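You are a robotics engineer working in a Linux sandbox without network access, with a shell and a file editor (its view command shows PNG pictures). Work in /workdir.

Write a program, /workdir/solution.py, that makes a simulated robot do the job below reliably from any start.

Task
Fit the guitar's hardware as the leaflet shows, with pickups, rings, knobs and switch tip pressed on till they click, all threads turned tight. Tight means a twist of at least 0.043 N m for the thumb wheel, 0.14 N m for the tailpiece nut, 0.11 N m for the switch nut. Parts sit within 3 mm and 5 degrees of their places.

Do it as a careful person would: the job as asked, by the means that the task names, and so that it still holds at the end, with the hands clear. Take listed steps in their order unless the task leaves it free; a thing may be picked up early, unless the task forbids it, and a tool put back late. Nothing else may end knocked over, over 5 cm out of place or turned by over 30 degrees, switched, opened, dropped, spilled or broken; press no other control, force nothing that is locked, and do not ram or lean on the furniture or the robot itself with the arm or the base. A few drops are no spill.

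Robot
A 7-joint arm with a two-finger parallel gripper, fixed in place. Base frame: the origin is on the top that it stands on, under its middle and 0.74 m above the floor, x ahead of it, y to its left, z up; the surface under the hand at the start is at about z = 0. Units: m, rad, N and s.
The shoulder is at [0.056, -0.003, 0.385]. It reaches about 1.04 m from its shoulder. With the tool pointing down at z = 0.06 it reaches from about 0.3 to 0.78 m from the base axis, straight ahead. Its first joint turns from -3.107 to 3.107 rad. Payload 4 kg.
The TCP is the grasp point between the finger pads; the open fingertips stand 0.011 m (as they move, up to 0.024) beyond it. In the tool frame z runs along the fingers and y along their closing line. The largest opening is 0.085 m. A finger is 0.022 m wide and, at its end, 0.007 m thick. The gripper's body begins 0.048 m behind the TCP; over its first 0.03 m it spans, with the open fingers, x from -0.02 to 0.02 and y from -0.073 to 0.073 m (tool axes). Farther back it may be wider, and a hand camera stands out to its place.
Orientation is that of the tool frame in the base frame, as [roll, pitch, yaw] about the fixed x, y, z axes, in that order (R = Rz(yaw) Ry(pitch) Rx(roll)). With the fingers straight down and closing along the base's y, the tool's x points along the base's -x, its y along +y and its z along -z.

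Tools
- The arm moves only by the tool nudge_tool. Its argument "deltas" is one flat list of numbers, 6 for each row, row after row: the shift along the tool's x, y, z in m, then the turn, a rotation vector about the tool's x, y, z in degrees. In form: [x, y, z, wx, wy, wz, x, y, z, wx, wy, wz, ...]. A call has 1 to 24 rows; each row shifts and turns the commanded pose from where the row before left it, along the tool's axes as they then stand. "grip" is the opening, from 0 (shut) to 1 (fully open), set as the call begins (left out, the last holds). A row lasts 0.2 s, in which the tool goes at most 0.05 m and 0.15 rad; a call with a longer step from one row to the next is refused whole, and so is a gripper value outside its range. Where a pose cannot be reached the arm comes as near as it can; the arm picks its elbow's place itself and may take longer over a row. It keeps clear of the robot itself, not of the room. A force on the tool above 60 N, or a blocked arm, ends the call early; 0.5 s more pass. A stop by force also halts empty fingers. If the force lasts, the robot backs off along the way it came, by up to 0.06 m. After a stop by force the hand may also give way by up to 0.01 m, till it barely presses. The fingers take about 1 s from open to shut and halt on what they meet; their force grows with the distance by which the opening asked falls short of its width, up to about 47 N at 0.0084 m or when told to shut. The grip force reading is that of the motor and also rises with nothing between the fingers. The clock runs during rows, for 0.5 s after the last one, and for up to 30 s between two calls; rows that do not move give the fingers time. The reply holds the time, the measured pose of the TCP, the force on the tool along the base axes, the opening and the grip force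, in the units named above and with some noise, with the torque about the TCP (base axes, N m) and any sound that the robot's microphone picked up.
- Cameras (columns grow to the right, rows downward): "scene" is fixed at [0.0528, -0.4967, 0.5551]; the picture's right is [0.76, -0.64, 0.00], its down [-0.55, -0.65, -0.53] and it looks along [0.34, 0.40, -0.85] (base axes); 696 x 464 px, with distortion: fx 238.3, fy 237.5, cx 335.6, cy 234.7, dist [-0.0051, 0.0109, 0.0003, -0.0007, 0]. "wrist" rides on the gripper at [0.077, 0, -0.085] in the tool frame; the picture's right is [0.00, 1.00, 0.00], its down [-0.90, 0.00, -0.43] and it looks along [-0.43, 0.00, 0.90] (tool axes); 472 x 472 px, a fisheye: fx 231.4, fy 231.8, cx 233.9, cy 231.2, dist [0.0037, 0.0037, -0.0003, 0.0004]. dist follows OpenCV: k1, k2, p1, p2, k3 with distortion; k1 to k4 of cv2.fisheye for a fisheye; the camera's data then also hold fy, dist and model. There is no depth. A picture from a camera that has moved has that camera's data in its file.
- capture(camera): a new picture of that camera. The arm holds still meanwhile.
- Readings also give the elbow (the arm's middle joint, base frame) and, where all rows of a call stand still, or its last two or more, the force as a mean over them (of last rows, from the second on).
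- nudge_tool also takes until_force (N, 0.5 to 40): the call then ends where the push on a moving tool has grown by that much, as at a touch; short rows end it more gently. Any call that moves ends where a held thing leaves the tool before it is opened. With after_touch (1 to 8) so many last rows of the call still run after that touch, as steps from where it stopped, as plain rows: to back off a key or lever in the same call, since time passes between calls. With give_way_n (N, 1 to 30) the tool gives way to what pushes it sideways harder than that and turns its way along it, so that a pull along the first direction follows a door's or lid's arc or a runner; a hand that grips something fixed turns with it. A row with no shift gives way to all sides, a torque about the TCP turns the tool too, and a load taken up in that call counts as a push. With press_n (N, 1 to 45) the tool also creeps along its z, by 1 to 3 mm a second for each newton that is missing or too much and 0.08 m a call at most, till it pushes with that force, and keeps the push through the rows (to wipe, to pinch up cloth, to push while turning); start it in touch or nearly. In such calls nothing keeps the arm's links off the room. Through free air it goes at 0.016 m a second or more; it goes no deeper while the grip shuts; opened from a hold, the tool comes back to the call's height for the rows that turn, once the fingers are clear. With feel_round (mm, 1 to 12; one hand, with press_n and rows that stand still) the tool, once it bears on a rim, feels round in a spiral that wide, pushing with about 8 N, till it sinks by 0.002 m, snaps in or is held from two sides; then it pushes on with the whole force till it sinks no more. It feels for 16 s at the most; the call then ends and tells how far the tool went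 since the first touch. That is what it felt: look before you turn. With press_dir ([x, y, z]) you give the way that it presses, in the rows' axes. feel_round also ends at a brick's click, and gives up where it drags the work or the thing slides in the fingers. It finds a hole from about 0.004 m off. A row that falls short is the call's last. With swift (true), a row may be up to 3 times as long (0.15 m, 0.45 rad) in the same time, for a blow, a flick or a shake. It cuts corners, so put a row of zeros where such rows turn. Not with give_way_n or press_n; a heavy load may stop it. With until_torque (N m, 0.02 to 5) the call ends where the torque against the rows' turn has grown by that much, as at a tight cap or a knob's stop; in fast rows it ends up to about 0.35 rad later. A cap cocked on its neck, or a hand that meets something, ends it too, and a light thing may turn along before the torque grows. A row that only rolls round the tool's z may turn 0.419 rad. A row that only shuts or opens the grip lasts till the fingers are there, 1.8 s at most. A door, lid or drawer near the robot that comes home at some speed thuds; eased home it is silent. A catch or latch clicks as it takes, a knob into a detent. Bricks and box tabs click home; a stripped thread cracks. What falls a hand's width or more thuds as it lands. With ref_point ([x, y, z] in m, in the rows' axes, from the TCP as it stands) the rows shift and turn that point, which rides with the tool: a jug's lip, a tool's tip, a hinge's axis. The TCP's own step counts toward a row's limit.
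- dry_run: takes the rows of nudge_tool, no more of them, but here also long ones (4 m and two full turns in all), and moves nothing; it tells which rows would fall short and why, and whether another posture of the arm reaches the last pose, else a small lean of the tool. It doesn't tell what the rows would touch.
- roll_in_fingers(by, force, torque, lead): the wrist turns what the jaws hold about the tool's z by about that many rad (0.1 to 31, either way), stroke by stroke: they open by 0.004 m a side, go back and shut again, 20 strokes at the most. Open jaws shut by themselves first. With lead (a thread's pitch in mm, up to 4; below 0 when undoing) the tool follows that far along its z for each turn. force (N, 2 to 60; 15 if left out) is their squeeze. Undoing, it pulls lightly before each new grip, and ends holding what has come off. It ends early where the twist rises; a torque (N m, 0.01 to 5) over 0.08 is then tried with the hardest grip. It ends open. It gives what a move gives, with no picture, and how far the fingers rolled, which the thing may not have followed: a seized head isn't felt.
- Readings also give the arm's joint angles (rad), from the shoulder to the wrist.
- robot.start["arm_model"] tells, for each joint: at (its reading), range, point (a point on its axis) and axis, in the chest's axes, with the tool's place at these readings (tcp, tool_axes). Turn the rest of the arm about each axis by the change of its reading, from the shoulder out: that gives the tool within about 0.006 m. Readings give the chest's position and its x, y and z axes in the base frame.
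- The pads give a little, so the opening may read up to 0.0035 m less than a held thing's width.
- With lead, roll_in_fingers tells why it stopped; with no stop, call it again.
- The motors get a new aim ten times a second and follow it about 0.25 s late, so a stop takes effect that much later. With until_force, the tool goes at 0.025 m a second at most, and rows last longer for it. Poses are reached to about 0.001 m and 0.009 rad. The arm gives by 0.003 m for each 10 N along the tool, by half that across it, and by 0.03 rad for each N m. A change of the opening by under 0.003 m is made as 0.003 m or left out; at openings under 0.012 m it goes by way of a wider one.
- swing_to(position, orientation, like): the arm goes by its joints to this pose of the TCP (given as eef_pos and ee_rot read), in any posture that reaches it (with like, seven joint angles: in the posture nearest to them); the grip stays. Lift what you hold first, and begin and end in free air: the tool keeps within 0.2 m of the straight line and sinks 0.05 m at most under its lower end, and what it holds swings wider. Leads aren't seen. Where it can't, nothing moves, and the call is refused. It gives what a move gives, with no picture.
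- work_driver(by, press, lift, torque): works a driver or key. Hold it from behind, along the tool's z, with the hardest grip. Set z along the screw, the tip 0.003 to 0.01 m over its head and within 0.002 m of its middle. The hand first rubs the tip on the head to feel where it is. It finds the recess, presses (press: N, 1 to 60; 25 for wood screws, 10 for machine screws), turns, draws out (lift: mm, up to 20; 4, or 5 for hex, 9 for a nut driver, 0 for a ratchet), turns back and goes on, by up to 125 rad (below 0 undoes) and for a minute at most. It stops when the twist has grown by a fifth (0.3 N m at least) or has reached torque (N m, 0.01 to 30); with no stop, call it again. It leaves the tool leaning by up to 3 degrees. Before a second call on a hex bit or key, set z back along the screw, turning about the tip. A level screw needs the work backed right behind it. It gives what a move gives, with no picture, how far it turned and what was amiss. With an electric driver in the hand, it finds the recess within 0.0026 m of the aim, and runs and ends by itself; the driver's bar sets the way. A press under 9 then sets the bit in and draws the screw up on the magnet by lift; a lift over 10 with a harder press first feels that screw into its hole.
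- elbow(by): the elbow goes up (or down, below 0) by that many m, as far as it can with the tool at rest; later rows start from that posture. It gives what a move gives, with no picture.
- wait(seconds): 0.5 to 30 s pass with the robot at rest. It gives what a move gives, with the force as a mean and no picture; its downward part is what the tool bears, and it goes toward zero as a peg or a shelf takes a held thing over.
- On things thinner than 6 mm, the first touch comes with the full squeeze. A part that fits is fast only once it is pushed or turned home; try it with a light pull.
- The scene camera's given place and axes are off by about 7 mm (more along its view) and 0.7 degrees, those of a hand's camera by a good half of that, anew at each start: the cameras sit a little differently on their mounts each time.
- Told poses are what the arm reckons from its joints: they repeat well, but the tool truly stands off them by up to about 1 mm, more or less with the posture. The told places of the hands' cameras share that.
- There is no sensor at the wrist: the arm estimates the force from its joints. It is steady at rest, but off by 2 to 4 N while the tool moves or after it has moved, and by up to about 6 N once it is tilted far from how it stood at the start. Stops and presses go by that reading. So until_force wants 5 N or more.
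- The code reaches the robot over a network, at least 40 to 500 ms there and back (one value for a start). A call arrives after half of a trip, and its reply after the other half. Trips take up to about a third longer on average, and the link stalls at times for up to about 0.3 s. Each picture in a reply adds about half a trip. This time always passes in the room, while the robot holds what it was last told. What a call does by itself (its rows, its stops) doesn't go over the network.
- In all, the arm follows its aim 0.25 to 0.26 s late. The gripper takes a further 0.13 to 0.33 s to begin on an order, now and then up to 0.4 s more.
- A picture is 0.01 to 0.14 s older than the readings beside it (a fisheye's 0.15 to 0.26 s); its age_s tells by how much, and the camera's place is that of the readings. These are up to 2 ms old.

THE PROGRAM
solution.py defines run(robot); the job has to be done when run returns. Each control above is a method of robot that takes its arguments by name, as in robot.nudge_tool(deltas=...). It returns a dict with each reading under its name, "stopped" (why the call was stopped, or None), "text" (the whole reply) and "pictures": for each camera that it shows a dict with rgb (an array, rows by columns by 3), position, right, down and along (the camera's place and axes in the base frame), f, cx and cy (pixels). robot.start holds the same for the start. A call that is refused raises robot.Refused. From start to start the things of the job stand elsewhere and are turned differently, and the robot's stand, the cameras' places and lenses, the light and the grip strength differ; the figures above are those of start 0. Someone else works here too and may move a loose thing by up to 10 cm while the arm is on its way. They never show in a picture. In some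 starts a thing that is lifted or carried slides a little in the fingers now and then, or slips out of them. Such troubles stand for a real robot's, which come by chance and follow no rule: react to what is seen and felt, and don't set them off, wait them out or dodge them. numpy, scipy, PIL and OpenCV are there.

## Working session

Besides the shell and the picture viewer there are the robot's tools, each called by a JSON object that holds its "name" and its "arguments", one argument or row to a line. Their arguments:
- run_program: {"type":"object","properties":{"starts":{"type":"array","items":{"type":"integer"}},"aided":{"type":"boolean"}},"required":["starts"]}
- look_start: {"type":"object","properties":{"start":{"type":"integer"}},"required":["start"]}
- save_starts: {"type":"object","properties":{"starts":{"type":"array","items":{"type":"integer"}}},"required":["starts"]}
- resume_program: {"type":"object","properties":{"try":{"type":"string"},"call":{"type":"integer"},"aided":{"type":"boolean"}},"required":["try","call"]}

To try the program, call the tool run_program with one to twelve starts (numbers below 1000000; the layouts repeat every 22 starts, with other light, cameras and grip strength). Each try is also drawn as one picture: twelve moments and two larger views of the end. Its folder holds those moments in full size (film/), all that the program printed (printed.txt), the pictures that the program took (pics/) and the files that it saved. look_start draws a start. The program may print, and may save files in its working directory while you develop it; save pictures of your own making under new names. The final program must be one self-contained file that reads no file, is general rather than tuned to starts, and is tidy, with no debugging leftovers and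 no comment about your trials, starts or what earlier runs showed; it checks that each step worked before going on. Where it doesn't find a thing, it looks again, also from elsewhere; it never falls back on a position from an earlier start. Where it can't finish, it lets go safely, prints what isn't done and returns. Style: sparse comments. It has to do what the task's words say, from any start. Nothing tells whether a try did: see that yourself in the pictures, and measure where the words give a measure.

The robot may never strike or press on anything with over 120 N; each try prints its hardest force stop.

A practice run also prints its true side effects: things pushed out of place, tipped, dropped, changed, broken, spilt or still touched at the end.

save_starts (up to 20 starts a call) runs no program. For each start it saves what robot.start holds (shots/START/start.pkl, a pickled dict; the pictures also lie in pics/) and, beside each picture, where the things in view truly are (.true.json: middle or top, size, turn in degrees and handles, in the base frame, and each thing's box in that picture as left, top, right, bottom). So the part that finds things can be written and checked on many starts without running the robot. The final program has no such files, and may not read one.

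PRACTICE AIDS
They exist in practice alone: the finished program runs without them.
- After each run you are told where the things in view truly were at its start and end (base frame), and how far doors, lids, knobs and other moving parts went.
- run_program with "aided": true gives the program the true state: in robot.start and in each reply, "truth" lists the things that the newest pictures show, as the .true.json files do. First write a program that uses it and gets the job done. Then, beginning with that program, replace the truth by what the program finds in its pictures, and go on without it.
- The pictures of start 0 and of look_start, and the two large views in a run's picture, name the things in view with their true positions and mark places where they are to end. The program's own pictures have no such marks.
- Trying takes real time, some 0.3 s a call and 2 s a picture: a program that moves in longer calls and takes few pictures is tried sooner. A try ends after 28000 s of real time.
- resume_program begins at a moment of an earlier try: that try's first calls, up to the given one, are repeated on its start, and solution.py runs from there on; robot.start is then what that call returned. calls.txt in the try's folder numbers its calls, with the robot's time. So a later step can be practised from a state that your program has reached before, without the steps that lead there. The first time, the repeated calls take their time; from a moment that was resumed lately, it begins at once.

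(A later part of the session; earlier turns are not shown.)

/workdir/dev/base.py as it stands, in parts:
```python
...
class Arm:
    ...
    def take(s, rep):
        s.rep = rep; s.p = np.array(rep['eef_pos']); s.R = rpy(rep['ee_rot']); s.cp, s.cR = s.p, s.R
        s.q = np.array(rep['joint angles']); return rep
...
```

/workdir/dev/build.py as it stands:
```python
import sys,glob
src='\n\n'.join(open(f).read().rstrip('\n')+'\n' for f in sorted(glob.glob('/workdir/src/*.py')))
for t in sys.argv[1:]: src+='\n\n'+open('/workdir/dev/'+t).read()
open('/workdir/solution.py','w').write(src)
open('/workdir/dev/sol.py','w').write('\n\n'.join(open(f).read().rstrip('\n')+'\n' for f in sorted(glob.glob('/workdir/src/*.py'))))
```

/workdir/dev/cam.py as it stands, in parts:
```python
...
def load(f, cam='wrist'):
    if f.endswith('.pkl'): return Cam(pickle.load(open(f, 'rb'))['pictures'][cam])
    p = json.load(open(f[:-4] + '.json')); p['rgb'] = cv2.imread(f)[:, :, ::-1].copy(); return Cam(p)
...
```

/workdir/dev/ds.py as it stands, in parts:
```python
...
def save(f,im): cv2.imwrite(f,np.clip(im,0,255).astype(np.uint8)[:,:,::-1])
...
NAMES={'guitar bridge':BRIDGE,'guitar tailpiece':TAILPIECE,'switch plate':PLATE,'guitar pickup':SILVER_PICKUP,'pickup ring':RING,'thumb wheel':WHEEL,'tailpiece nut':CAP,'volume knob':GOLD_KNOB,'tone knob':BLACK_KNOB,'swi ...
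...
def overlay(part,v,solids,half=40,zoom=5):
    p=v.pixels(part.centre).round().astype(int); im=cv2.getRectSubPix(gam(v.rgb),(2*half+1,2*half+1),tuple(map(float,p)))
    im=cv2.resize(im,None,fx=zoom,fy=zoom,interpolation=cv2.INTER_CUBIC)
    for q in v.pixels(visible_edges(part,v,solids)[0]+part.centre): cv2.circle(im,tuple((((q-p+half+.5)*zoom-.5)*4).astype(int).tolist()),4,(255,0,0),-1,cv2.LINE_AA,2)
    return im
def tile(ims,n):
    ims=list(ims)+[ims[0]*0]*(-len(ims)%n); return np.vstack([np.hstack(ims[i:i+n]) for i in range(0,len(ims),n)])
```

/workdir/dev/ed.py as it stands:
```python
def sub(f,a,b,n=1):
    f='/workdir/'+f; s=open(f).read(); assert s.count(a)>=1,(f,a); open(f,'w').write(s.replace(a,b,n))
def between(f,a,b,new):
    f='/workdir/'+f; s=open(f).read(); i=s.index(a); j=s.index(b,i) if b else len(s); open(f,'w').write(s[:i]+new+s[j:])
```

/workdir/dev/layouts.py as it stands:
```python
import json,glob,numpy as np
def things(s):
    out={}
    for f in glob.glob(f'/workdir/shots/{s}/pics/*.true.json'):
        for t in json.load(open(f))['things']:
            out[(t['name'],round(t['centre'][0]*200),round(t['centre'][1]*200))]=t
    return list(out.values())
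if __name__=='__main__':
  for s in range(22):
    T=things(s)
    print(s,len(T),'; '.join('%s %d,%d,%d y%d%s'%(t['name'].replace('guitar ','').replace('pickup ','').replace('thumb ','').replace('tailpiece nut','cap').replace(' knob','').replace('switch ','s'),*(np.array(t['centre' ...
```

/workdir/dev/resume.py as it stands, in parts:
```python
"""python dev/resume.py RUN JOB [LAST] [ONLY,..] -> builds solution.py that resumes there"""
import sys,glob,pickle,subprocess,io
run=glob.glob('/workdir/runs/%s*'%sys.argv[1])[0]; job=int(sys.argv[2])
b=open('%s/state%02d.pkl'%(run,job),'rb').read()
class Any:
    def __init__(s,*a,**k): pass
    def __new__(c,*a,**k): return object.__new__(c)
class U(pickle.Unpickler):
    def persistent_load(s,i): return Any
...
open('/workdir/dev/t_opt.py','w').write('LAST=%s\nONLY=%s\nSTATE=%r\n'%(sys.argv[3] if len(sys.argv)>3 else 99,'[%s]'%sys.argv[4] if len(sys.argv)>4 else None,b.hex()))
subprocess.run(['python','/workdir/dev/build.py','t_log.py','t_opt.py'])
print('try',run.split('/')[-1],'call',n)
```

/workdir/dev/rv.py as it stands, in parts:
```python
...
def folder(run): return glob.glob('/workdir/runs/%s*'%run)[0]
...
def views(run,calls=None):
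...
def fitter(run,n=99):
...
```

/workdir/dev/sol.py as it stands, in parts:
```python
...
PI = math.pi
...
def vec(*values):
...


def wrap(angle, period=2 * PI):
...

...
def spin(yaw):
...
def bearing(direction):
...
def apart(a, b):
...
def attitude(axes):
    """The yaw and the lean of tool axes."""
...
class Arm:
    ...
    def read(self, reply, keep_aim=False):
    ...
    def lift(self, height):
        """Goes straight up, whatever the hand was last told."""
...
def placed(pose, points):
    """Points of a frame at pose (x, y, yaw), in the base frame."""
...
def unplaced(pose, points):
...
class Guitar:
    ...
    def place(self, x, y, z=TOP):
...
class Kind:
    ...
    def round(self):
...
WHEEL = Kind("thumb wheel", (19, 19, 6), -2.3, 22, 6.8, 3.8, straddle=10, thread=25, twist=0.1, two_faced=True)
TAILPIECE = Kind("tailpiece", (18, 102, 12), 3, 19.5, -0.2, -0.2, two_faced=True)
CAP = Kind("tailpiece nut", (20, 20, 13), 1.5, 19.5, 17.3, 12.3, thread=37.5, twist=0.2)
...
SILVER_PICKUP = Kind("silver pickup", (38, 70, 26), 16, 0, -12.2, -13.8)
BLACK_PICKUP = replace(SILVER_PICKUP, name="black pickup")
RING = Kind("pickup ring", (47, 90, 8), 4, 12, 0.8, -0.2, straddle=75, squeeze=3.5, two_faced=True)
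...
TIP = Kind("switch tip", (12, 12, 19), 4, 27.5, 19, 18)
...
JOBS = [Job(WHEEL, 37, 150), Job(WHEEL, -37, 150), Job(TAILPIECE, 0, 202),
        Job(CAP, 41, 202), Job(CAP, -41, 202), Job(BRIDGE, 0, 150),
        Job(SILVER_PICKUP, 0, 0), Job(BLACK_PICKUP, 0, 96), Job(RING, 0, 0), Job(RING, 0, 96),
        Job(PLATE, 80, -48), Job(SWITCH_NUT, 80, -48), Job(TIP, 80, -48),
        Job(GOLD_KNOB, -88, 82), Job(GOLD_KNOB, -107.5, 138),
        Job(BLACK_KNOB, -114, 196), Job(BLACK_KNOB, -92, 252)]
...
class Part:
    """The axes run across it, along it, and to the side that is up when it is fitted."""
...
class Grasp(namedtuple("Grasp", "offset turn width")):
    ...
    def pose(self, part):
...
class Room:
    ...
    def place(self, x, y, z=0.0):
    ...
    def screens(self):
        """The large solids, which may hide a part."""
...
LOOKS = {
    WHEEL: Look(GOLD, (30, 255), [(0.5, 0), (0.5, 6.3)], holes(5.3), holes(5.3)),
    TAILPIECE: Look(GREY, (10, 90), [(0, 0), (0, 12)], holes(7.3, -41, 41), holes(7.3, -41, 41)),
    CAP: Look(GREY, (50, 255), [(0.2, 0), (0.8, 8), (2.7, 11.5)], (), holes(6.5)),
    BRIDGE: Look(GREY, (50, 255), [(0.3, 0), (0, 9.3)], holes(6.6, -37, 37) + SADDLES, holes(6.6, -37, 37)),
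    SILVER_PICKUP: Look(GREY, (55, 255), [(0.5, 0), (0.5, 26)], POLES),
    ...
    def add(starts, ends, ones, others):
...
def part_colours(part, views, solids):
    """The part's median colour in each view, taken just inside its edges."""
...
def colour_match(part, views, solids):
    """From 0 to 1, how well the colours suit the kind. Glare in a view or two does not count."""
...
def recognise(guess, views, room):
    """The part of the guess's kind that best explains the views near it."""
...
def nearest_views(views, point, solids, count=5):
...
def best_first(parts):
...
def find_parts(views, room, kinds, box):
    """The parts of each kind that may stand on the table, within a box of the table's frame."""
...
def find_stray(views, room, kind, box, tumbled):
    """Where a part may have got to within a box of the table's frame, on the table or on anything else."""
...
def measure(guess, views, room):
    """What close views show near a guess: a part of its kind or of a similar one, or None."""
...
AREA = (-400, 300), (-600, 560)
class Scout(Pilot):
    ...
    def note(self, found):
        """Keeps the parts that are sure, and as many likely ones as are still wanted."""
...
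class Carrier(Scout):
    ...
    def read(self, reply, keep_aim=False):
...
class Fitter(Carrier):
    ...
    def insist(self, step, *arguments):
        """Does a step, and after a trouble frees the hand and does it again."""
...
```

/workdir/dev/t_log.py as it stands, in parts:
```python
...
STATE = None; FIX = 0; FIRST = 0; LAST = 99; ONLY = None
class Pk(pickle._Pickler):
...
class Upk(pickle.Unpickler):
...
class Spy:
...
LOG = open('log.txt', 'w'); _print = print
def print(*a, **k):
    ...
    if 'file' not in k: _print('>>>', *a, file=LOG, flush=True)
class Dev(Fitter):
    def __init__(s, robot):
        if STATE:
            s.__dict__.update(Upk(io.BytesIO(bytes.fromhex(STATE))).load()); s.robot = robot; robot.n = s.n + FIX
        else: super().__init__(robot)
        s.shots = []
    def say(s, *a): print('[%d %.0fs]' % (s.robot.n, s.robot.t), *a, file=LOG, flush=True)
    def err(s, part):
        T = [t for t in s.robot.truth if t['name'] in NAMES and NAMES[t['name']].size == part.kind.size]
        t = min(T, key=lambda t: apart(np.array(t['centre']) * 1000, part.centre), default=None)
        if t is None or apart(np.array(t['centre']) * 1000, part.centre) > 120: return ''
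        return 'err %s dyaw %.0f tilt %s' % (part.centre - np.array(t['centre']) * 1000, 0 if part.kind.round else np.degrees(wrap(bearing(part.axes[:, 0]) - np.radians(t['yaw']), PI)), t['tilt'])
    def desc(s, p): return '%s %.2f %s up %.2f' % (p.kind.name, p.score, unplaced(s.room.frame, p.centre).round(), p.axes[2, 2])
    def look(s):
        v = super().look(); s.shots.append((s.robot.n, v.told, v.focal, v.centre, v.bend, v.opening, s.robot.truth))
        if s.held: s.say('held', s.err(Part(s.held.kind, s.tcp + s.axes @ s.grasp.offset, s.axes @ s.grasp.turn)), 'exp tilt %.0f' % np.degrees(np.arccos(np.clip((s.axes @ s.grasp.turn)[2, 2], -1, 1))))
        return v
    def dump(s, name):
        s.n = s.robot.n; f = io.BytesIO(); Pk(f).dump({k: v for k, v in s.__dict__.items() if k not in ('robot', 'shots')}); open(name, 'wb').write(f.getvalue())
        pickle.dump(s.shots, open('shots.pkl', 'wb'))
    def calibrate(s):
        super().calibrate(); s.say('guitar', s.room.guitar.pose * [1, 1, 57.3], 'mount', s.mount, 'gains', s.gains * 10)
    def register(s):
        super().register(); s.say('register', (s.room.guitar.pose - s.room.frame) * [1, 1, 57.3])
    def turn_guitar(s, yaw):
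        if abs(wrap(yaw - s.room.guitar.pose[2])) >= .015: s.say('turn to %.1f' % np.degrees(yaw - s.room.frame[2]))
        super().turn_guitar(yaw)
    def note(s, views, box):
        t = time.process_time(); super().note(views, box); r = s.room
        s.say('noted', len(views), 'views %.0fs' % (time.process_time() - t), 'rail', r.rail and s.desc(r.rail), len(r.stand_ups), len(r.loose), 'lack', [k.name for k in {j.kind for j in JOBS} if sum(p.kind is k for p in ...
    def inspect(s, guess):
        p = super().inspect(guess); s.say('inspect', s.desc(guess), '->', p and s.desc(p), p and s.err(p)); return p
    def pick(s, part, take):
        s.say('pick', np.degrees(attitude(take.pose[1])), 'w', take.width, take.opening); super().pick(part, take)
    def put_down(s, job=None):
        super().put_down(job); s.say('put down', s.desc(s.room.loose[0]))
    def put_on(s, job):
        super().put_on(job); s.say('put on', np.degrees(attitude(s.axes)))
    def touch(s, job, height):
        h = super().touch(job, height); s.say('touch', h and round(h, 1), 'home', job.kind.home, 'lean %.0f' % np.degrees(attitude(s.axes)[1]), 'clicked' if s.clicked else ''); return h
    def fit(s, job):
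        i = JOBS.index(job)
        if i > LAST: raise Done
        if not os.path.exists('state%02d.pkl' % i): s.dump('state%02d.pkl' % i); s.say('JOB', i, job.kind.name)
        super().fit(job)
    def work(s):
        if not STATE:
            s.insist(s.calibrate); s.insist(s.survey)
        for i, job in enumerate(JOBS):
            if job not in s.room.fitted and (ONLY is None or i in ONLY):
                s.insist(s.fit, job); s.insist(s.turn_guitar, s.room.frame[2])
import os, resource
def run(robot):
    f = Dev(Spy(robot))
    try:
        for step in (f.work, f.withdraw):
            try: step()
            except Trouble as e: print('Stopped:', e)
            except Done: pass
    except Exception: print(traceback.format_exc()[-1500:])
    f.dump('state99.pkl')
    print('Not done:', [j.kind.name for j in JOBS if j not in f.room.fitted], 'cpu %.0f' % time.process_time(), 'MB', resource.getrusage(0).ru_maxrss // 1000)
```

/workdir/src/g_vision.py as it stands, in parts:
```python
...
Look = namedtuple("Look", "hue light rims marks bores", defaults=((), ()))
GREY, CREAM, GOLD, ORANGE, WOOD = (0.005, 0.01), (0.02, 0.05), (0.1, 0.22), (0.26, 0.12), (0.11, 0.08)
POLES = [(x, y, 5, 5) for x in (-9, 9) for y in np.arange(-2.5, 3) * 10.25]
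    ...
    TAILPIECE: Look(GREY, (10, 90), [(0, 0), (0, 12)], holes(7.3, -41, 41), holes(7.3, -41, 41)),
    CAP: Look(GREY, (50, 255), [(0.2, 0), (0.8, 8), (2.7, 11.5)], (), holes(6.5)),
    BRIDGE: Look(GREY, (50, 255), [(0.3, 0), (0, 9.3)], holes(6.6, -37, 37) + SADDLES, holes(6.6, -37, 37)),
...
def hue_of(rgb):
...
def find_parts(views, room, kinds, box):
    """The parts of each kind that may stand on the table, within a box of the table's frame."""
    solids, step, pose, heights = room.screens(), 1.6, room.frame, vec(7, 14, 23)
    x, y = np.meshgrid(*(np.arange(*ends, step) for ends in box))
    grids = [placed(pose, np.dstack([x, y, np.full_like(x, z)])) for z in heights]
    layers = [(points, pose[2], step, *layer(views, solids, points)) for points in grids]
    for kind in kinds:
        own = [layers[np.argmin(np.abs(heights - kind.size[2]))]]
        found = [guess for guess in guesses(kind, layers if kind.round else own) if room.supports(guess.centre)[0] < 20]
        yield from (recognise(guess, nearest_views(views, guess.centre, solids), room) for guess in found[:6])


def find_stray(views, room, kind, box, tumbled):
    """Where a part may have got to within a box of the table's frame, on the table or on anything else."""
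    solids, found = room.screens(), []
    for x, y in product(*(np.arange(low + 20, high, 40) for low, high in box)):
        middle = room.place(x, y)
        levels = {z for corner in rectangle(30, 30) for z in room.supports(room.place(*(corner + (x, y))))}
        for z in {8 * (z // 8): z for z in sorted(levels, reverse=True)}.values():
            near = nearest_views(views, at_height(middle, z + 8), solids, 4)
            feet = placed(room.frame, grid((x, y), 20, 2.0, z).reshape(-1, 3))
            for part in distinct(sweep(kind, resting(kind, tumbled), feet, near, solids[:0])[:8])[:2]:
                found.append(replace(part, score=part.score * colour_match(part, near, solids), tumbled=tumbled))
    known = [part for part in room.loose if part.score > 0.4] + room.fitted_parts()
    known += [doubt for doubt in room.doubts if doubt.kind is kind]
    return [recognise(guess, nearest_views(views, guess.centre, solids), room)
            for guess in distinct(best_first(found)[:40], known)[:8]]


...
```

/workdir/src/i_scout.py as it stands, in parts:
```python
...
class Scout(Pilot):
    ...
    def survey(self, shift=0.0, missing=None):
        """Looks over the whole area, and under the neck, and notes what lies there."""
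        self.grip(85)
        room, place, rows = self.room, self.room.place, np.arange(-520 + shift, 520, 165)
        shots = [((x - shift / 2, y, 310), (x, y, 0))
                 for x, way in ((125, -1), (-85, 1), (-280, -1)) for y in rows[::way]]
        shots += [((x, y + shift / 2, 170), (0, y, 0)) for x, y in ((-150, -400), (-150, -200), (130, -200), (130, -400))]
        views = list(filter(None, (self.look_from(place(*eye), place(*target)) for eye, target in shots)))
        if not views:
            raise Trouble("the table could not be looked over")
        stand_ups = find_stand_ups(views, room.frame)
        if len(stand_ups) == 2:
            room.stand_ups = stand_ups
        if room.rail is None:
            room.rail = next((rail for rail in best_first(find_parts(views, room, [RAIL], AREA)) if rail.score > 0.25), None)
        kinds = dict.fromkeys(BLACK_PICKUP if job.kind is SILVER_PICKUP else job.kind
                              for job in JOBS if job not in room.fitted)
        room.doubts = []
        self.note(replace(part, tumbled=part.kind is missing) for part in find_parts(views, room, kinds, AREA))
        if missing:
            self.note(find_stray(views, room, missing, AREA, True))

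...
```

```bash
cd /workdir; cat > dev/reg_see.py <<'E'
"""vision regression on logged runs: python reg_see.py MODE RUN..."""
import sys,time,re; sys.path.insert(0,'/workdir/dev')
from rv import *
KN={k.name:k for k in LOOKS}
def events(run,word):
    job=0
    for l in open(folder(run)+'/log.txt'):
        m=re.match(r'\[(\d+) \d+s\] (.*)',l)
        if not m: continue
        if m[2].startswith('JOB'): job=int(m[2].split()[1])
        if m[2].startswith(word): yield int(m[1]),job,m[2]
def err(p,V):
    T=[t for v in V for t in v.truth if t['name'] in NAMES and NAMES[t['name']].size==p.kind.size]
    t=min(T,key=lambda t:apart(np.array(t['centre'])*1000,p.centre),default=None)
    if t is None or apart(np.array(t['centre'])*1000,p.centre)>30: return None,None
    return p.centre-np.array(t['centre'])*1000,t['tilt']
def d(p,room): return '%s %.2f %s t%.0f'%(p.kind.name,p.score,unplaced(room.frame,p.centre).round(),np.degrees(p.tilt))
if __name__=='__main__':
 mode=sys.argv[1]
 for run in sys.argv[2:]:
  shots=[s[0] for s in pickle.load(open(folder(run)+'/shots.pkl','rb'))]
  if mode in('measure','tumbled'):
    seen=set(); n=0; t0=time.time(); worst=0
    for call,job,l in events(run,'inspect'):
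        m=re.match(r'inspect (.*?) [\d.]+ \[(.*?)\] up (\S+)',l); pos=vec(*map(float,m[2].split())); key=(m[1],*np.round(pos/15))
        if key in seen: continue
        seen.add(key); room=fitter(run,job).room; V=list(views(run,[c for c in shots if c<=call][-3:]).values())
        g=min((p for p in room.loose if p.kind.name==m[1]),key=lambda p:apart(p.centre,placed(room.frame,pos)),default=None)
        if g is None or apart(g.centre,placed(room.frame,pos))>5:
            T=[t for v in V for t in v.truth if t['name'] in NAMES and apart(np.array(t['centre'])*1000,placed(room.frame,pos))<8]
            if not T: continue
            g=Part(KN[m[1]],placed(room.frame,pos),spin(np.radians(T[0]['yaw'])))
        g.tumbled=mode=='tumbled'
        p=measure(g,V,room); n+=1
        e,tilt=err(p,V) if p else (None,None)
        bad=p is None or p.kind is not g.kind or (e is not None and (np.linalg.norm(e)>1.8 or abs(np.degrees(p.tilt)-tilt)>4)) or (e is None and p.kind is not TIP and not p.upright)
        if bad or (tilt and p.kind is not TIP): print(run,call,'BAD' if bad else 'ok',g.kind.name,'->',p and d(p,room),e,tilt,flush=True)
    print(run,n,'measured %.0fs'%(time.time()-t0),flush=True)
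  if mode=='survey':
    f=fitter(run,0); room=f.room; call=next(events(run,'noted'))[0]; n=int(next(events(run,'noted'))[2].split()[1]); V=list(views(run,[c for c in shots if c<=call][-n:]).values())
    room.loose=[]; t0=time.time()
    f.note(find_parts(V,room,dict.fromkeys(BLACK_PICKUP if j.kind is SILVER_PICKUP else j.kind for j in JOBS),AREA))
    print(run,'%.0fs'%(time.time()-t0),len(room.loose),'lack',[k.name for k in {j.kind for j in JOBS} if sum(p.kind is k for p in room.loose)<sum(j.kind is k for j in JOBS)],[ (d(p,room),*err(p,V)) for p in room.loose if p.score<.33 or (not p.upright and p.kind is not TIP) or (err(p,V)[0] is not None and np.linalg.norm(err(p,V)[0])>3)],flush=True)
E
(python dev/reg_see.py measure 026_start{0,2,3,4,5} > tmp/p1.txt 2>&1 & python dev/reg_see.py measure 026_start{7,8,13,19,20} > tmp/p2.txt 2>&1; wait); cat tmp/p1.txt tmp/p2.txt | cut -c1-300
(python dev/reg_see.py survey 026_start{0,2,3,4,5} > tmp/p1.txt 2>&1 & python dev/reg_see.py survey 026_start{7,8,13,19,20} > tmp/p2.txt 2>&1; wait); cat tmp/p1.txt tmp/p2.txt | cut -c1-500
```

```text
026_start0 990 BAD pickup ring -> pickup ring 0.56 [  16. -208.    4.] t0 [-0.05 -1.86  0.  ] 0
026_start0 2341 BAD pickup ring -> pickup ring 0.76 [  72. -181.    4.] t0 [ 1.11 -1.46  0.  ] 0
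026_start0 2473 BAD switch nut -> switch nut 0.62 [-140. -322.   17.] t28 [ 0.44 -1.43  1.38] 28
026_start0 2509 ok switch nut -> switch nut 0.62 [-140. -322.   17.] t27 [ 0.45 -1.44  0.88] 28
026_start0 16 measured 5s
026_start2 18 measured 5s
026_start3 250 ok thumb wheel -> thumb wheel 0.54 [-132. -166.   16.] t35 [ 0.41 -0.21  0.38] 34
026_start3 21 measured 5s
026_start4 245 ok thumb wheel -> thumb wheel 0.50 [-146. -205.   15.] t32 [0.6  0.66 0.26] 32
026_start4 11 measured 2s
026_start5 7 measured 2s
026_start7 243 ok thumb wheel -> thumb wheel 0.53 [-138. -192.   15.] t29 [-0.55 -0.71  0.37] 26
026_start7 1055 BAD pickup ring -> pickup ring 0.70 [ -48. -161.    4.] t0 [-0.24 -1.16 -2.  ] 178
026_start7 13 measured 3s
026_start8 1293 BAD gold knob -> None None None
026_start8 1528 BAD black knob -> None None None
026_start8 18 measured 5s
026_start13 9 measured 2s
026_start19 262 ok thumb wheel -> thumb wheel 0.58 [-132. -192.   16.] t29 [-0.2   0.27  0.78] 28
026_start19 4 measured 1s
026_start20 259 ok thumb wheel -> thumb wheel 0.56 [-132. -170.   15.] t28 [-0.34 -0.31  0.15] 27
026_start20 642 BAD tailpiece nut -> switch nut 0.60 [-135. -305.   20.] t0 [-0.29  0.28  0.  ] 0
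026_start20 7 measured 2s
026_start0 15s 17 lack [] [('switch nut 0.55 [-140. -322.   17.] t24', array([ 0.46, -1.73,  0.98]), 28)]
026_start2 17s 17 lack [] []
026_start3 17s 17 lack [] [('thumb wheel 0.46 [-132. -166.   16.] t34', array([ 1.31,  0.04, -0.28]), 34)]
026_start4 16s 17 lack [] [('thumb wheel 0.45 [-146. -205.   15.] t37', array([0.64, 0.73, 0.18]), 32), ('bridge 0.31 [ 192. -138.    6.] t0', array([1., 1., 0.]), 0)]
026_start5 16s 17 lack [] [('bridge 0.30 [198. -76.   6.] t0', array([-0.96,  0.96,  0.  ]), 0)]
026_start7 16s 17 lack [] [('thumb wheel 0.50 [-138. -191.   15.] t27', array([-0.53, -0.39, -0.42]), 26)]
026_start8 17s 16 lack ['black knob'] []
026_start13 18s 16 lack ['black knob'] []
026_start19 17s 17 lack [] [('thumb wheel 0.56 [-132. -192.   16.] t31', array([-0.19,  0.25,  0.59]), 28)]
026_start20 16s 16 lack ['black knob'] [('thumb wheel 0.51 [-132. -170.   15.] t25', array([-0.34, -0.25,  0.46]), 27)]
```

```bash
cd /workdir; sed -n '1,3p;17,43p' runs/026_start20/log.txt | cut -c1-260; python dev/layouts.py | sed -n 21p
```

```text
[40 66s] guitar [411.2  17.2  45. ] mount [  2.4  -2.7   6.3   1.5 -11.8  -0. ] gains [7.9 8.6 9.4]
[112 192s] noted 21 views 15s rail parts rail 0.52 [-135. -231.    4.] up 1.00 2 16 lack ['black knob'] weak []
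[112 192s] JOB 0 thumb wheel
>>> Trying again: the thumb wheel is not in the fingers
[322 638s] noted 4 views 5s rail parts rail 0.52 [-135. -231.    4.] up 1.00 2 15 lack ['switch nut'] weak ['black knob 0.22 [-153. -105.    8.] up 1.00']
[337 675s] inspect thumb wheel 0.67 [-221. -106.    3.] up 1.00 -> thumb wheel 0.62 [-222. -107.    3.] up 1.00 err [0.1 0.1 0. ] dyaw 0 tilt 0
[337 675s] pick [-225.    10.3] w 19 30
[354 708s] held err [ 0.1  0.8 -0.5] dyaw 0 tilt 10 exp tilt 10
[362 721s] put on [-150.1   10.3]
[369 732s] touch 7.0 home 3.8 lean 10 
[411 877s] touch 3.6 home 3.8 lean 10 
[431 926s] touch 3.6 home 3.8 lean 10 
[442 952s] JOB 2 tailpiece
[458 973s] inspect tailpiece 0.51 [ 187. -242.    6.] up 1.00 -> tailpiece 0.55 [ 188. -242.    6.] up 1.00 err [-0.1  0.1  0. ] dyaw 0 tilt 0
[458 973s] pick [-220.8   10.3] w 18 29
[475 1004s] held err [-0.6 -0.4  0.4] dyaw 0 tilt 11 exp tilt 10
[484 1020s] put on [-135.    10.1]
[491 1031s] touch -0.5 home -0.2 lean 10 
[492 1032s] JOB 3 tailpiece nut
[508 1055s] inspect tailpiece nut 0.49 [-231. -244.    6.] up 1.00 -> tailpiece nut 0.48 [-231. -244.    6.] up 1.00 err [ 0.3 -0.5 -0.5] dyaw 0 tilt 0
[508 1055s] pick [-225.     5.7] w 20 31
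[526 1084s] held err [0.3 0.8 0.1] dyaw 0 tilt 5 exp tilt 6
[532 1094s] put on [-135.1    5.5]
[538 1102s] touch 17.7 home 12.3 lean 6 
[596 1313s] touch 11.5 home 12.3 lean 6 
[616 1361s] touch 11.7 home 12.3 lean 6 
[626 1386s] JOB 4 tailpiece nut
[642 1408s] inspect tailpiece nut 0.47 [-135. -306.   22.] up 1.00 -> switch nut 0.60 [-135. -305.   20.] up 1.00 err [-0.3  0.3  0. ] dyaw 0 tilt 0
[711 1521s] noted 20 views 23s rail parts rail 0.52 [-135. -231.    4.] up 1.00 2 12 lack ['tailpiece nut'] weak ['bridge 0.28 [ 185. -123.    6.] up 1.00']
[711 1521s] turn to 9.2
20 16 bridge 630,61,6 y61; pickup 50,258,13 y86; pickup 185,334,13 y49; tailpiece 715,-21,6 y49; ring 617,-47,4 y43; ring 741,-159,4 y51; snut 532,-294,20 y-48; splate 497,-260,18 y135; cap 523,-474,7 y163; cap 420,-318,7 y-102; wheel 439,-196,15 y-42 T27; wheel 462,-224,19 y-45; tone 608,-155,8 y-50; tone 858,-146,8 y48; volume 472,-143,8 y-45; volume 328,-355,8 y15
```

```bash
cd /workdir; cat > tmp/st.py <<'E'
import sys; sys.path.insert(0,'/workdir/dev')
from reg_see import *
def go(run,call,n,job,kind,tumbled,centre=None):
    shots=[s[0] for s in pickle.load(open(folder(run)+'/shots.pkl','rb'))]
    V=list(views(run,[c for c in shots if c<=call][-n:]).values()); room=fitter(run,job).room
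    g=min((p for p in room.loose if p.kind is kind),key=lambda p:apart(p.centre,room.place(*centre)) if centre else 0,default=None)
    if g and centre: room.loose.remove(g)
    box=AREA if centre is None else [(m-140,m+140) for m in centre]
    t=time.time(); P=best_first(find_stray(V,room,kind,box,tumbled))
    print(run,call,kind.name,tumbled,'%.0fs'%(time.time()-t),[d(p,room) for p in P[:4]],flush=True)
if sys.argv[1]=='a':
  for tb in (False,True):
    go('026_start3',435,4,2,TAILPIECE,tb,(190,-377))
    go('026_start4',558,4,3,CAP,tb,(-258,-336))
    go('026_start7',1040,4,9,RING,tb,(-31,-230))
    go('026_start8',1160,4,12,TIP,tb,(191,-280))
else:
  go('026_start20',322,4,1,WHEEL,True,(-211,-189))
  go('026_start13',440,4,3,CAP,True,(-272,-317))
  go('026_start20',711,20,4,CAP,True)
E
(python tmp/st.py a > tmp/p1.txt 2>&1 & python tmp/st.py b > tmp/p2.txt 2>&1; wait); cat tmp/p1.txt tmp/p2.txt | cut -c1-400
```

```text
026_start3 435 tailpiece False 8s ['tailpiece 0.47 [ 111. -392.    6.] t0', 'tailpiece 0.25 [  89. -336.    6.] t0', 'tailpiece 0.24 [ 182. -361.    6.] t0', 'tailpiece 0.24 [ 182. -359.    6.] t0']
026_start4 558 tailpiece nut False 1s ['tailpiece nut 0.49 [-243. -246.    6.] t0', 'tailpiece nut 0.09 [-177. -211.    6.] t0', 'tailpiece nut 0.08 [-175. -292.    6.] t0', 'tailpiece nut 0.06 [-176. -243.    6.] t0']
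026_start7 1040 pickup ring False 12s ['pickup ring 0.74 [ -48. -161.    4.] t0', 'pickup ring 0.22 [-134. -167.   12.] t0', 'pickup ring 0.22 [  77. -161.    4.] t0', 'pickup ring 0.17 [  85. -207.    4.] t0']
026_start8 1160 switch tip False 4s ['switch tip 0.49 [ 162. -188.    6.] t90', 'switch tip 0.49 [ 162. -188.    6.] t90', 'switch tip 0.00 [ 252. -315.    6.] t90', 'switch tip 0.00 [ 244. -290.    6.] t90']
026_start3 435 tailpiece True 33s ['tailpiece 0.47 [ 111. -392.    6.] t0', 'tailpiece 0.47 [ 111. -392.    6.] t0', 'tailpiece 0.26 [  90. -336.    8.] t11', 'tailpiece 0.24 [  81. -356.   16.] t13']
026_start4 558 tailpiece nut True 5s ['tailpiece nut 0.49 [-243. -246.    7.] t0', 'tailpiece nut 0.23 [-165. -198.   24.] t103', 'tailpiece nut 0.21 [-163. -318.   16.] t103', 'tailpiece nut 0.21 [-238. -361.   10.] t90']
026_start7 1040 pickup ring True 17s ['pickup ring 0.74 [ -48. -161.    4.] t0', 'pickup ring 0.25 [  71. -159.   14.] t18', 'pickup ring 0.19 [  45. -100.   16.] t7', 'pickup ring 0.16 [ -90. -162.   -2.] t0']
026_start8 1160 switch tip True 6s ['switch tip 0.49 [ 162. -188.    6.] t90', 'switch tip 0.49 [ 162. -188.    6.] t90', 'switch tip 0.00 [ 253. -317.    2.] t81', 'switch tip 0.00 [ 245. -292.   22.] t83']
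026_start20 322 thumb wheel True 5s ['thumb wheel 0.66 [-221. -107.    3.] t0', 'thumb wheel 0.10 [-118. -223.    7.] t67', 'thumb wheel 0.09 [-153. -143.   10.] t90', 'thumb wheel 0.09 [-118. -141.    7.] t63']
026_start13 440 tailpiece nut True 5s ['tailpiece nut 0.50 [-271. -316.    6.] t0', 'tailpiece nut 0.49 [-339. -204.    7.] t0', 'tailpiece nut 0.38 [-337. -205.    7.] t180', 'tailpiece nut 0.18 [-140. -338.   12.] t94']
026_start20 711 tailpiece nut True 35s ['tailpiece nut 0.37 [-155.  192.   19.] t93', 'tailpiece nut 0.33 [150. 153.  28.] t109', 'tailpiece nut 0.32 [210. 204.   9.] t69', 'tailpiece nut 0.29 [-268. -426.    8.] t0']
```

```bash
cd /workdir; cat > tmp/st2.py <<'E'
import sys; sys.path.insert(0,'/workdir/dev')
from reg_see import *
run='026_start20'; shots=[s[0] for s in pickle.load(open(folder(run)+'/shots.pkl','rb'))]; room=fitter(run,4).room; S=room.screens(); ims=[]
for call,n in ((112,21),(711,20)):
    V=list(views(run,[c for c in shots if c<=call][-n:]).values())
    g=Part(CAP,room.place(-268,-426,6.5),np.eye(3)); N=nearest_views(V,g.centre,S); p=recognise(g,N,room)
    print(d(p,room),colour_match(p,N,S),part_colours(p,N,S).round(),[ (unplaced(room.frame,v.place)).round() for v in N])
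    ims+=[overlay(p,v,S,20,5) for v in N]
save('tmp/a.png',tile(ims,5))
E
python tmp/st2.py
```

```text
tailpiece nut 0.34 [-269. -426.    6.] t0 0.8737645612888322 [[ 91.  94.  98.]
 [146. 149. 153.]
 [189. 202. 217.]
 [109. 115. 121.]
 [ 88.  90.  92.]] [array([-153., -400.,  163.]), array([-284., -355.,  303.]), array([-283., -520.,  303.]), array([ -88., -355.,  303.]), array([ 122., -356.,  303.])]
tailpiece nut 0.29 [-269. -426.    6.] t0 0.6790952420991777 [[174. 186. 202.]
 [ 80.  80.  79.]
 [130. 140. 151.]
 [126. 137. 142.]
 [116. 125. 132.]] [array([-323., -440.,  303.]), array([-127., -440.,  303.]), array([-324., -274.,  303.]), array([-127., -276.,  304.]), array([  82., -276.,  303.])]
```

View /workdir/tmp/a.png

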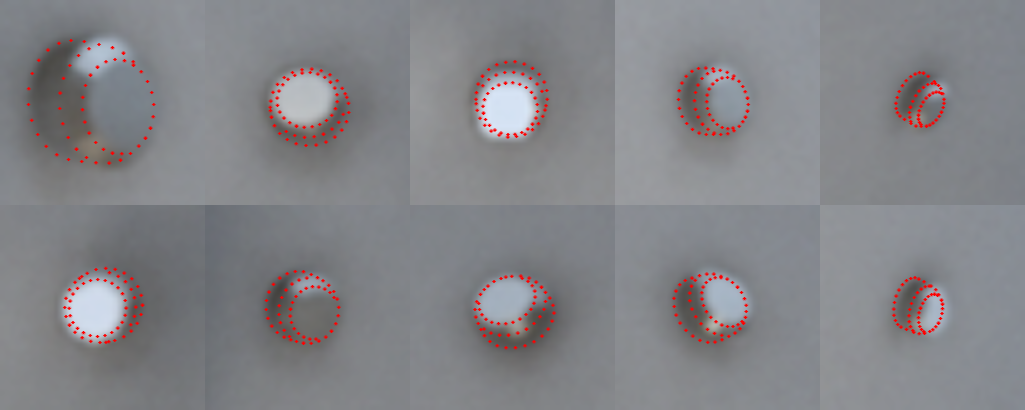

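```bash
cd /workdir; python - <<'E'
import sys; sys.path.insert(0,'dev')
from ed import *
sub('src/g_vision.py',"colour_match(part, near, solids), tumbled=tumbled))","colour_match(part, near, solids)))")
sub('src/g_vision.py',"for guess in found[:6])","\n                    for guess in found[:10 if kind.round else 6])")
sub('src/g_vision.py',"room) \n","room)\n")
sub('src/i_scout.py',"self.note(find_stray(views, room, missing, AREA, True))","self.note(replace(part, tumbled=True) for part in find_stray(views, room, missing, AREA, True))")
E
python dev/build.py
cat > tmp/hue.py <<'E'
import sys; sys.path.insert(0,'/workdir/dev')
from reg_see import *
import collections
H=collections.defaultdict(list)
for s in (0,2,3,4,5,7,8,13,19,20):
    run='026_start%d'%s; shots=[s[0] for s in pickle.load(open(folder(run)+'/shots.pkl','rb'))]
    room=fitter(run,0).room; S=room.screens(); call,_,l=next(events(run,'noted')); V=list(views(run,[c for c in shots if c<=call][-int(l.split()[1]):]).values())
    for p in room.loose:
        N=nearest_views(V,p.centre,S); C=part_colours(p,N,S)
        H[p.kind.name].append((*np.median(hue_of(C),0)*100,np.quantile(C.mean(1),.35),colour_match(p,N,S),p.score))
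for k,v in H.items():
    v=np.array(v); print(k,'med',np.median(v,0),'min',v.min(0),'max',v.max(0))
E
python tmp/hue.py
```

```text
switch plate med [  1.95   4.5  165.07   0.99   0.79] min [  0.69   3.5  148.51   0.94   0.75] max [  2.57   5.21 174.43   1.     0.82]
pickup ring med [  2.01   4.33 129.09   0.99   0.73] min [ 0.71  2.81 55.01  0.92  0.47] max [  2.69   5.23 145.46   1.     0.81]
black knob med [ 0.62  0.16 37.72  0.98  0.7 ] min [ 0.12 -0.88 22.33  0.96  0.64] max [ 1.14  1.15 53.83  0.99  0.81]
black pickup med [ 0.91  0.77 57.04  0.99  0.67] min [ 0.54  0.03 44.13  0.97  0.55] max [ 1.43  1.6  73.06  1.    0.7 ]
gold knob med [10.34 19.38 99.34  0.94  0.66] min [ 9.13 15.34 25.13  0.67  0.34] max [ 11.88  22.52 129.39   0.99   0.75]
thumb wheel med [10.31 21.23 95.95  0.98  0.59] min [ 6.93 19.77 43.19  0.9   0.36] max [ 13.35  22.58 118.     1.     0.65]
silver pickup med [  0.8    1.3  115.31   0.99   0.55] min [ 0.66  1.05 94.72  0.89  0.43] max [  1.14   2.29 158.81   1.     0.59]
tailpiece med [ 0.64 -0.08 32.17  0.97  0.56] min [ 0.1  -0.88 18.69  0.92  0.51] max [ 1.28  0.46 38.91  0.99  0.6 ]
tailpiece nut med [  0.     1.08 104.35   0.97   0.45] min [-1.2  -1.39 55.3   0.87  0.34] max [  1.09   2.06 135.61   1.     0.48]
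switch tip med [18.88  7.06 65.97  0.72  0.45] min [17.11  6.13 53.31  0.58  0.36] max [23.48  9.59 91.58  0.95  0.64]
switch nut med [  1.38   1.86 121.93   0.96   0.54] min [  0.81   1.44 103.26   0.88   0.4 ] max [  3.27   3.68 137.38   0.99   0.6 ]
bridge med [ 1.48  2.5  80.27  0.94  0.37] min [ 1.11  2.06 72.04  0.82  0.3 ] max [ 2.79  3.49 93.92  0.97  0.47]
```

```bash
cd /workdir; python - <<'E'
import sys; sys.path.insert(0,'dev')
from ed import *
sub('src/g_vision.py',"GREY, CREAM, GOLD, ORANGE, WOOD = (0.005, 0.01), (0.02, 0.05), (0.1, 0.22), (0.26, 0.12), (0.11, 0.08)","GREY, CHROME, CREAM = (0.005, 0.01), (-0.005, 0.0), (0.02, 0.05)\nGOLD, ORANGE, WOOD = (0.1, 0.22), (0.22, 0.09), (0.11, 0.08)")
sub('src/g_vision.py',"CAP: Look(GREY","CAP: Look(CHROME")
between('dev/t_log.py','class Dev(Fitter):','import os, resource','''class Dev(Fitter):
    def __init__(s, robot):
        if STATE:
            s.shunned = []; s.__dict__.update(Upk(io.BytesIO(bytes.fromhex(STATE))).load()); s.robot = robot; robot.n = s.n + FIX; s.read(robot.start)
        else: super().__init__(robot)
        s.shots = []
    def say(s, *a): print('[%d %.0fs]' % (s.robot.n, s.robot.t), *a, file=LOG, flush=True)
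    def err(s, part):
        T = [t for t in s.robot.truth if t['name'] in NAMES and NAMES[t['name']].size == part.kind.size]
        t = min(T, key=lambda t: apart(np.array(t['centre']) * 1000, part.centre), default=None)
        if t is None or apart(np.array(t['centre']) * 1000, part.centre) > 120: return ''
        return 'err %s dyaw %.0f tilt %s' % (part.centre - np.array(t['centre']) * 1000, 0 if part.kind.round else np.degrees(wrap(bearing(part.axes[:, 0]) - np.radians(t['yaw']), PI)), t['tilt'])
    def desc(s, p): return '%s %.2f %s t%.0f%s' % (p.kind.name, p.score, unplaced(s.room.frame, p.centre).round(), np.degrees(p.tilt), '*' * int(p.tumbled))
    def look(s):
        v = super().look(); s.shots.append((s.robot.n, v.told, v.focal, v.centre, v.bend, v.opening, s.robot.truth))
        return v
    def dump(s, name):
        s.n = s.robot.n; f = io.BytesIO(); Pk(f).dump({k: v for k, v in s.__dict__.items() if k not in ('robot', 'shots')}); open(name, 'wb').write(f.getvalue())
        pickle.dump(s.shots, open('shots.pkl', 'wb'))
    def calibrate(s):
        super().calibrate(); s.say('guitar', s.room.guitar.pose * [1, 1, 57.3], 'mount', s.mount, 'gains', s.gains * 10)
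    def register(s):
        super().register(); s.say('register', (s.room.guitar.pose - s.room.frame) * [1, 1, 57.3])
    def push_neck(s, turn):
        s.say('turn by %.1f' % np.degrees(turn)); super().push_neck(turn)
    def noted(s, what, t, n):
        r = s.room
        s.say('noted', len(s.shots) - n, what, '%.0fs' % (time.process_time() - t), 'rail', bool(r.rail), len(r.stand_ups), len(r.loose), 'lack', [k.name for k in {j.kind for j in JOBS} if sum(p.kind is k for p in r.loose) < sum(j.kind is k and j not in r.fitted for j in JOBS)], 'weak', [s.desc(p) for p in r.loose if p.score < .33])
    def survey(s, *a):
        t, n = time.process_time(), len(s.shots); super().survey(*a); s.noted('survey', t, n)
    def search(s):
        t, n, p = time.process_time(), len(s.shots), s.astray; s.dump('search%04d.pkl' % s.robot.n); super().search(); s.noted('search ' + s.desc(p), t, n)
    def inspect(s, guess):
        p = super().inspect(guess); s.say('inspect', s.desc(guess), '->', p and s.desc(p), p and s.err(p)); return p
    def pick(s, part, take):
        s.say('pick', np.degrees(attitude(take.pose[1])), 'w %.0f %.0f' % (take.grasp.width, take.opening), take.shift if take.shift.any() else ''); super().pick(part, take)
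    def put_down(s, job=None):
        super().put_down(job); s.say('put down', s.desc(s.room.loose[-1]), np.degrees(attitude(s.axes)))
    def put_on(s, job):
        super().put_on(job); s.say('put on', np.degrees(attitude(s.axes)))
    def touch(s, job, height):
        h = super().touch(job, height); s.say('touch', h and round(h, 1), 'home', job.kind.home, np.degrees(attitude(s.axes)), 'clicked' if s.clicked else ''); return h
    def call(s, name, *a, **k):
        super().call(name, *a, **k)
        if name == 'roll_in_fingers': s.say('roll', 'twist' in s.text)
    def fit(s, job):
        i = JOBS.index(job)
        if i > LAST: raise Done
        if not os.path.exists('state%02d.pkl' % i): s.dump('state%02d.pkl' % i); s.say('JOB', i, job.kind.name)
        super().fit(job)
    def work(s):
        if not STATE:
            s.insist(s.calibrate); s.insist(s.survey)
        for i, job in enumerate(JOBS):
            if job not in s.room.fitted and (ONLY is None or i in ONLY):
                s.insist(s.fit, job); s.insist(s.turn_guitar, 0)
''')
sub('dev/t_log.py',"(f.work, f.withdraw)","(f.work, lambda: f.insist(f.withdraw))")
sub('dev/resume.py',"'t_log.py','t_opt.py']","'t_log.py','t_opt.py',*os.environ.get('TAILS','').split()]")
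sub('dev/resume.py',"import sys,","import os,sys,")
E
cat > dev/t_x.py <<'E'
FIX = -1
def run(robot):
    f = Dev(Spy(robot)); print(f.tcp, f.joints.round(3).tolist(), f.force)
    f.lift(30); print(f.text, f.tcp, f.joints.round(3).tolist())
E
TAILS=t_x.py python dev/resume.py 026_start7 6
```

```text
try 026_start7 call 779
```

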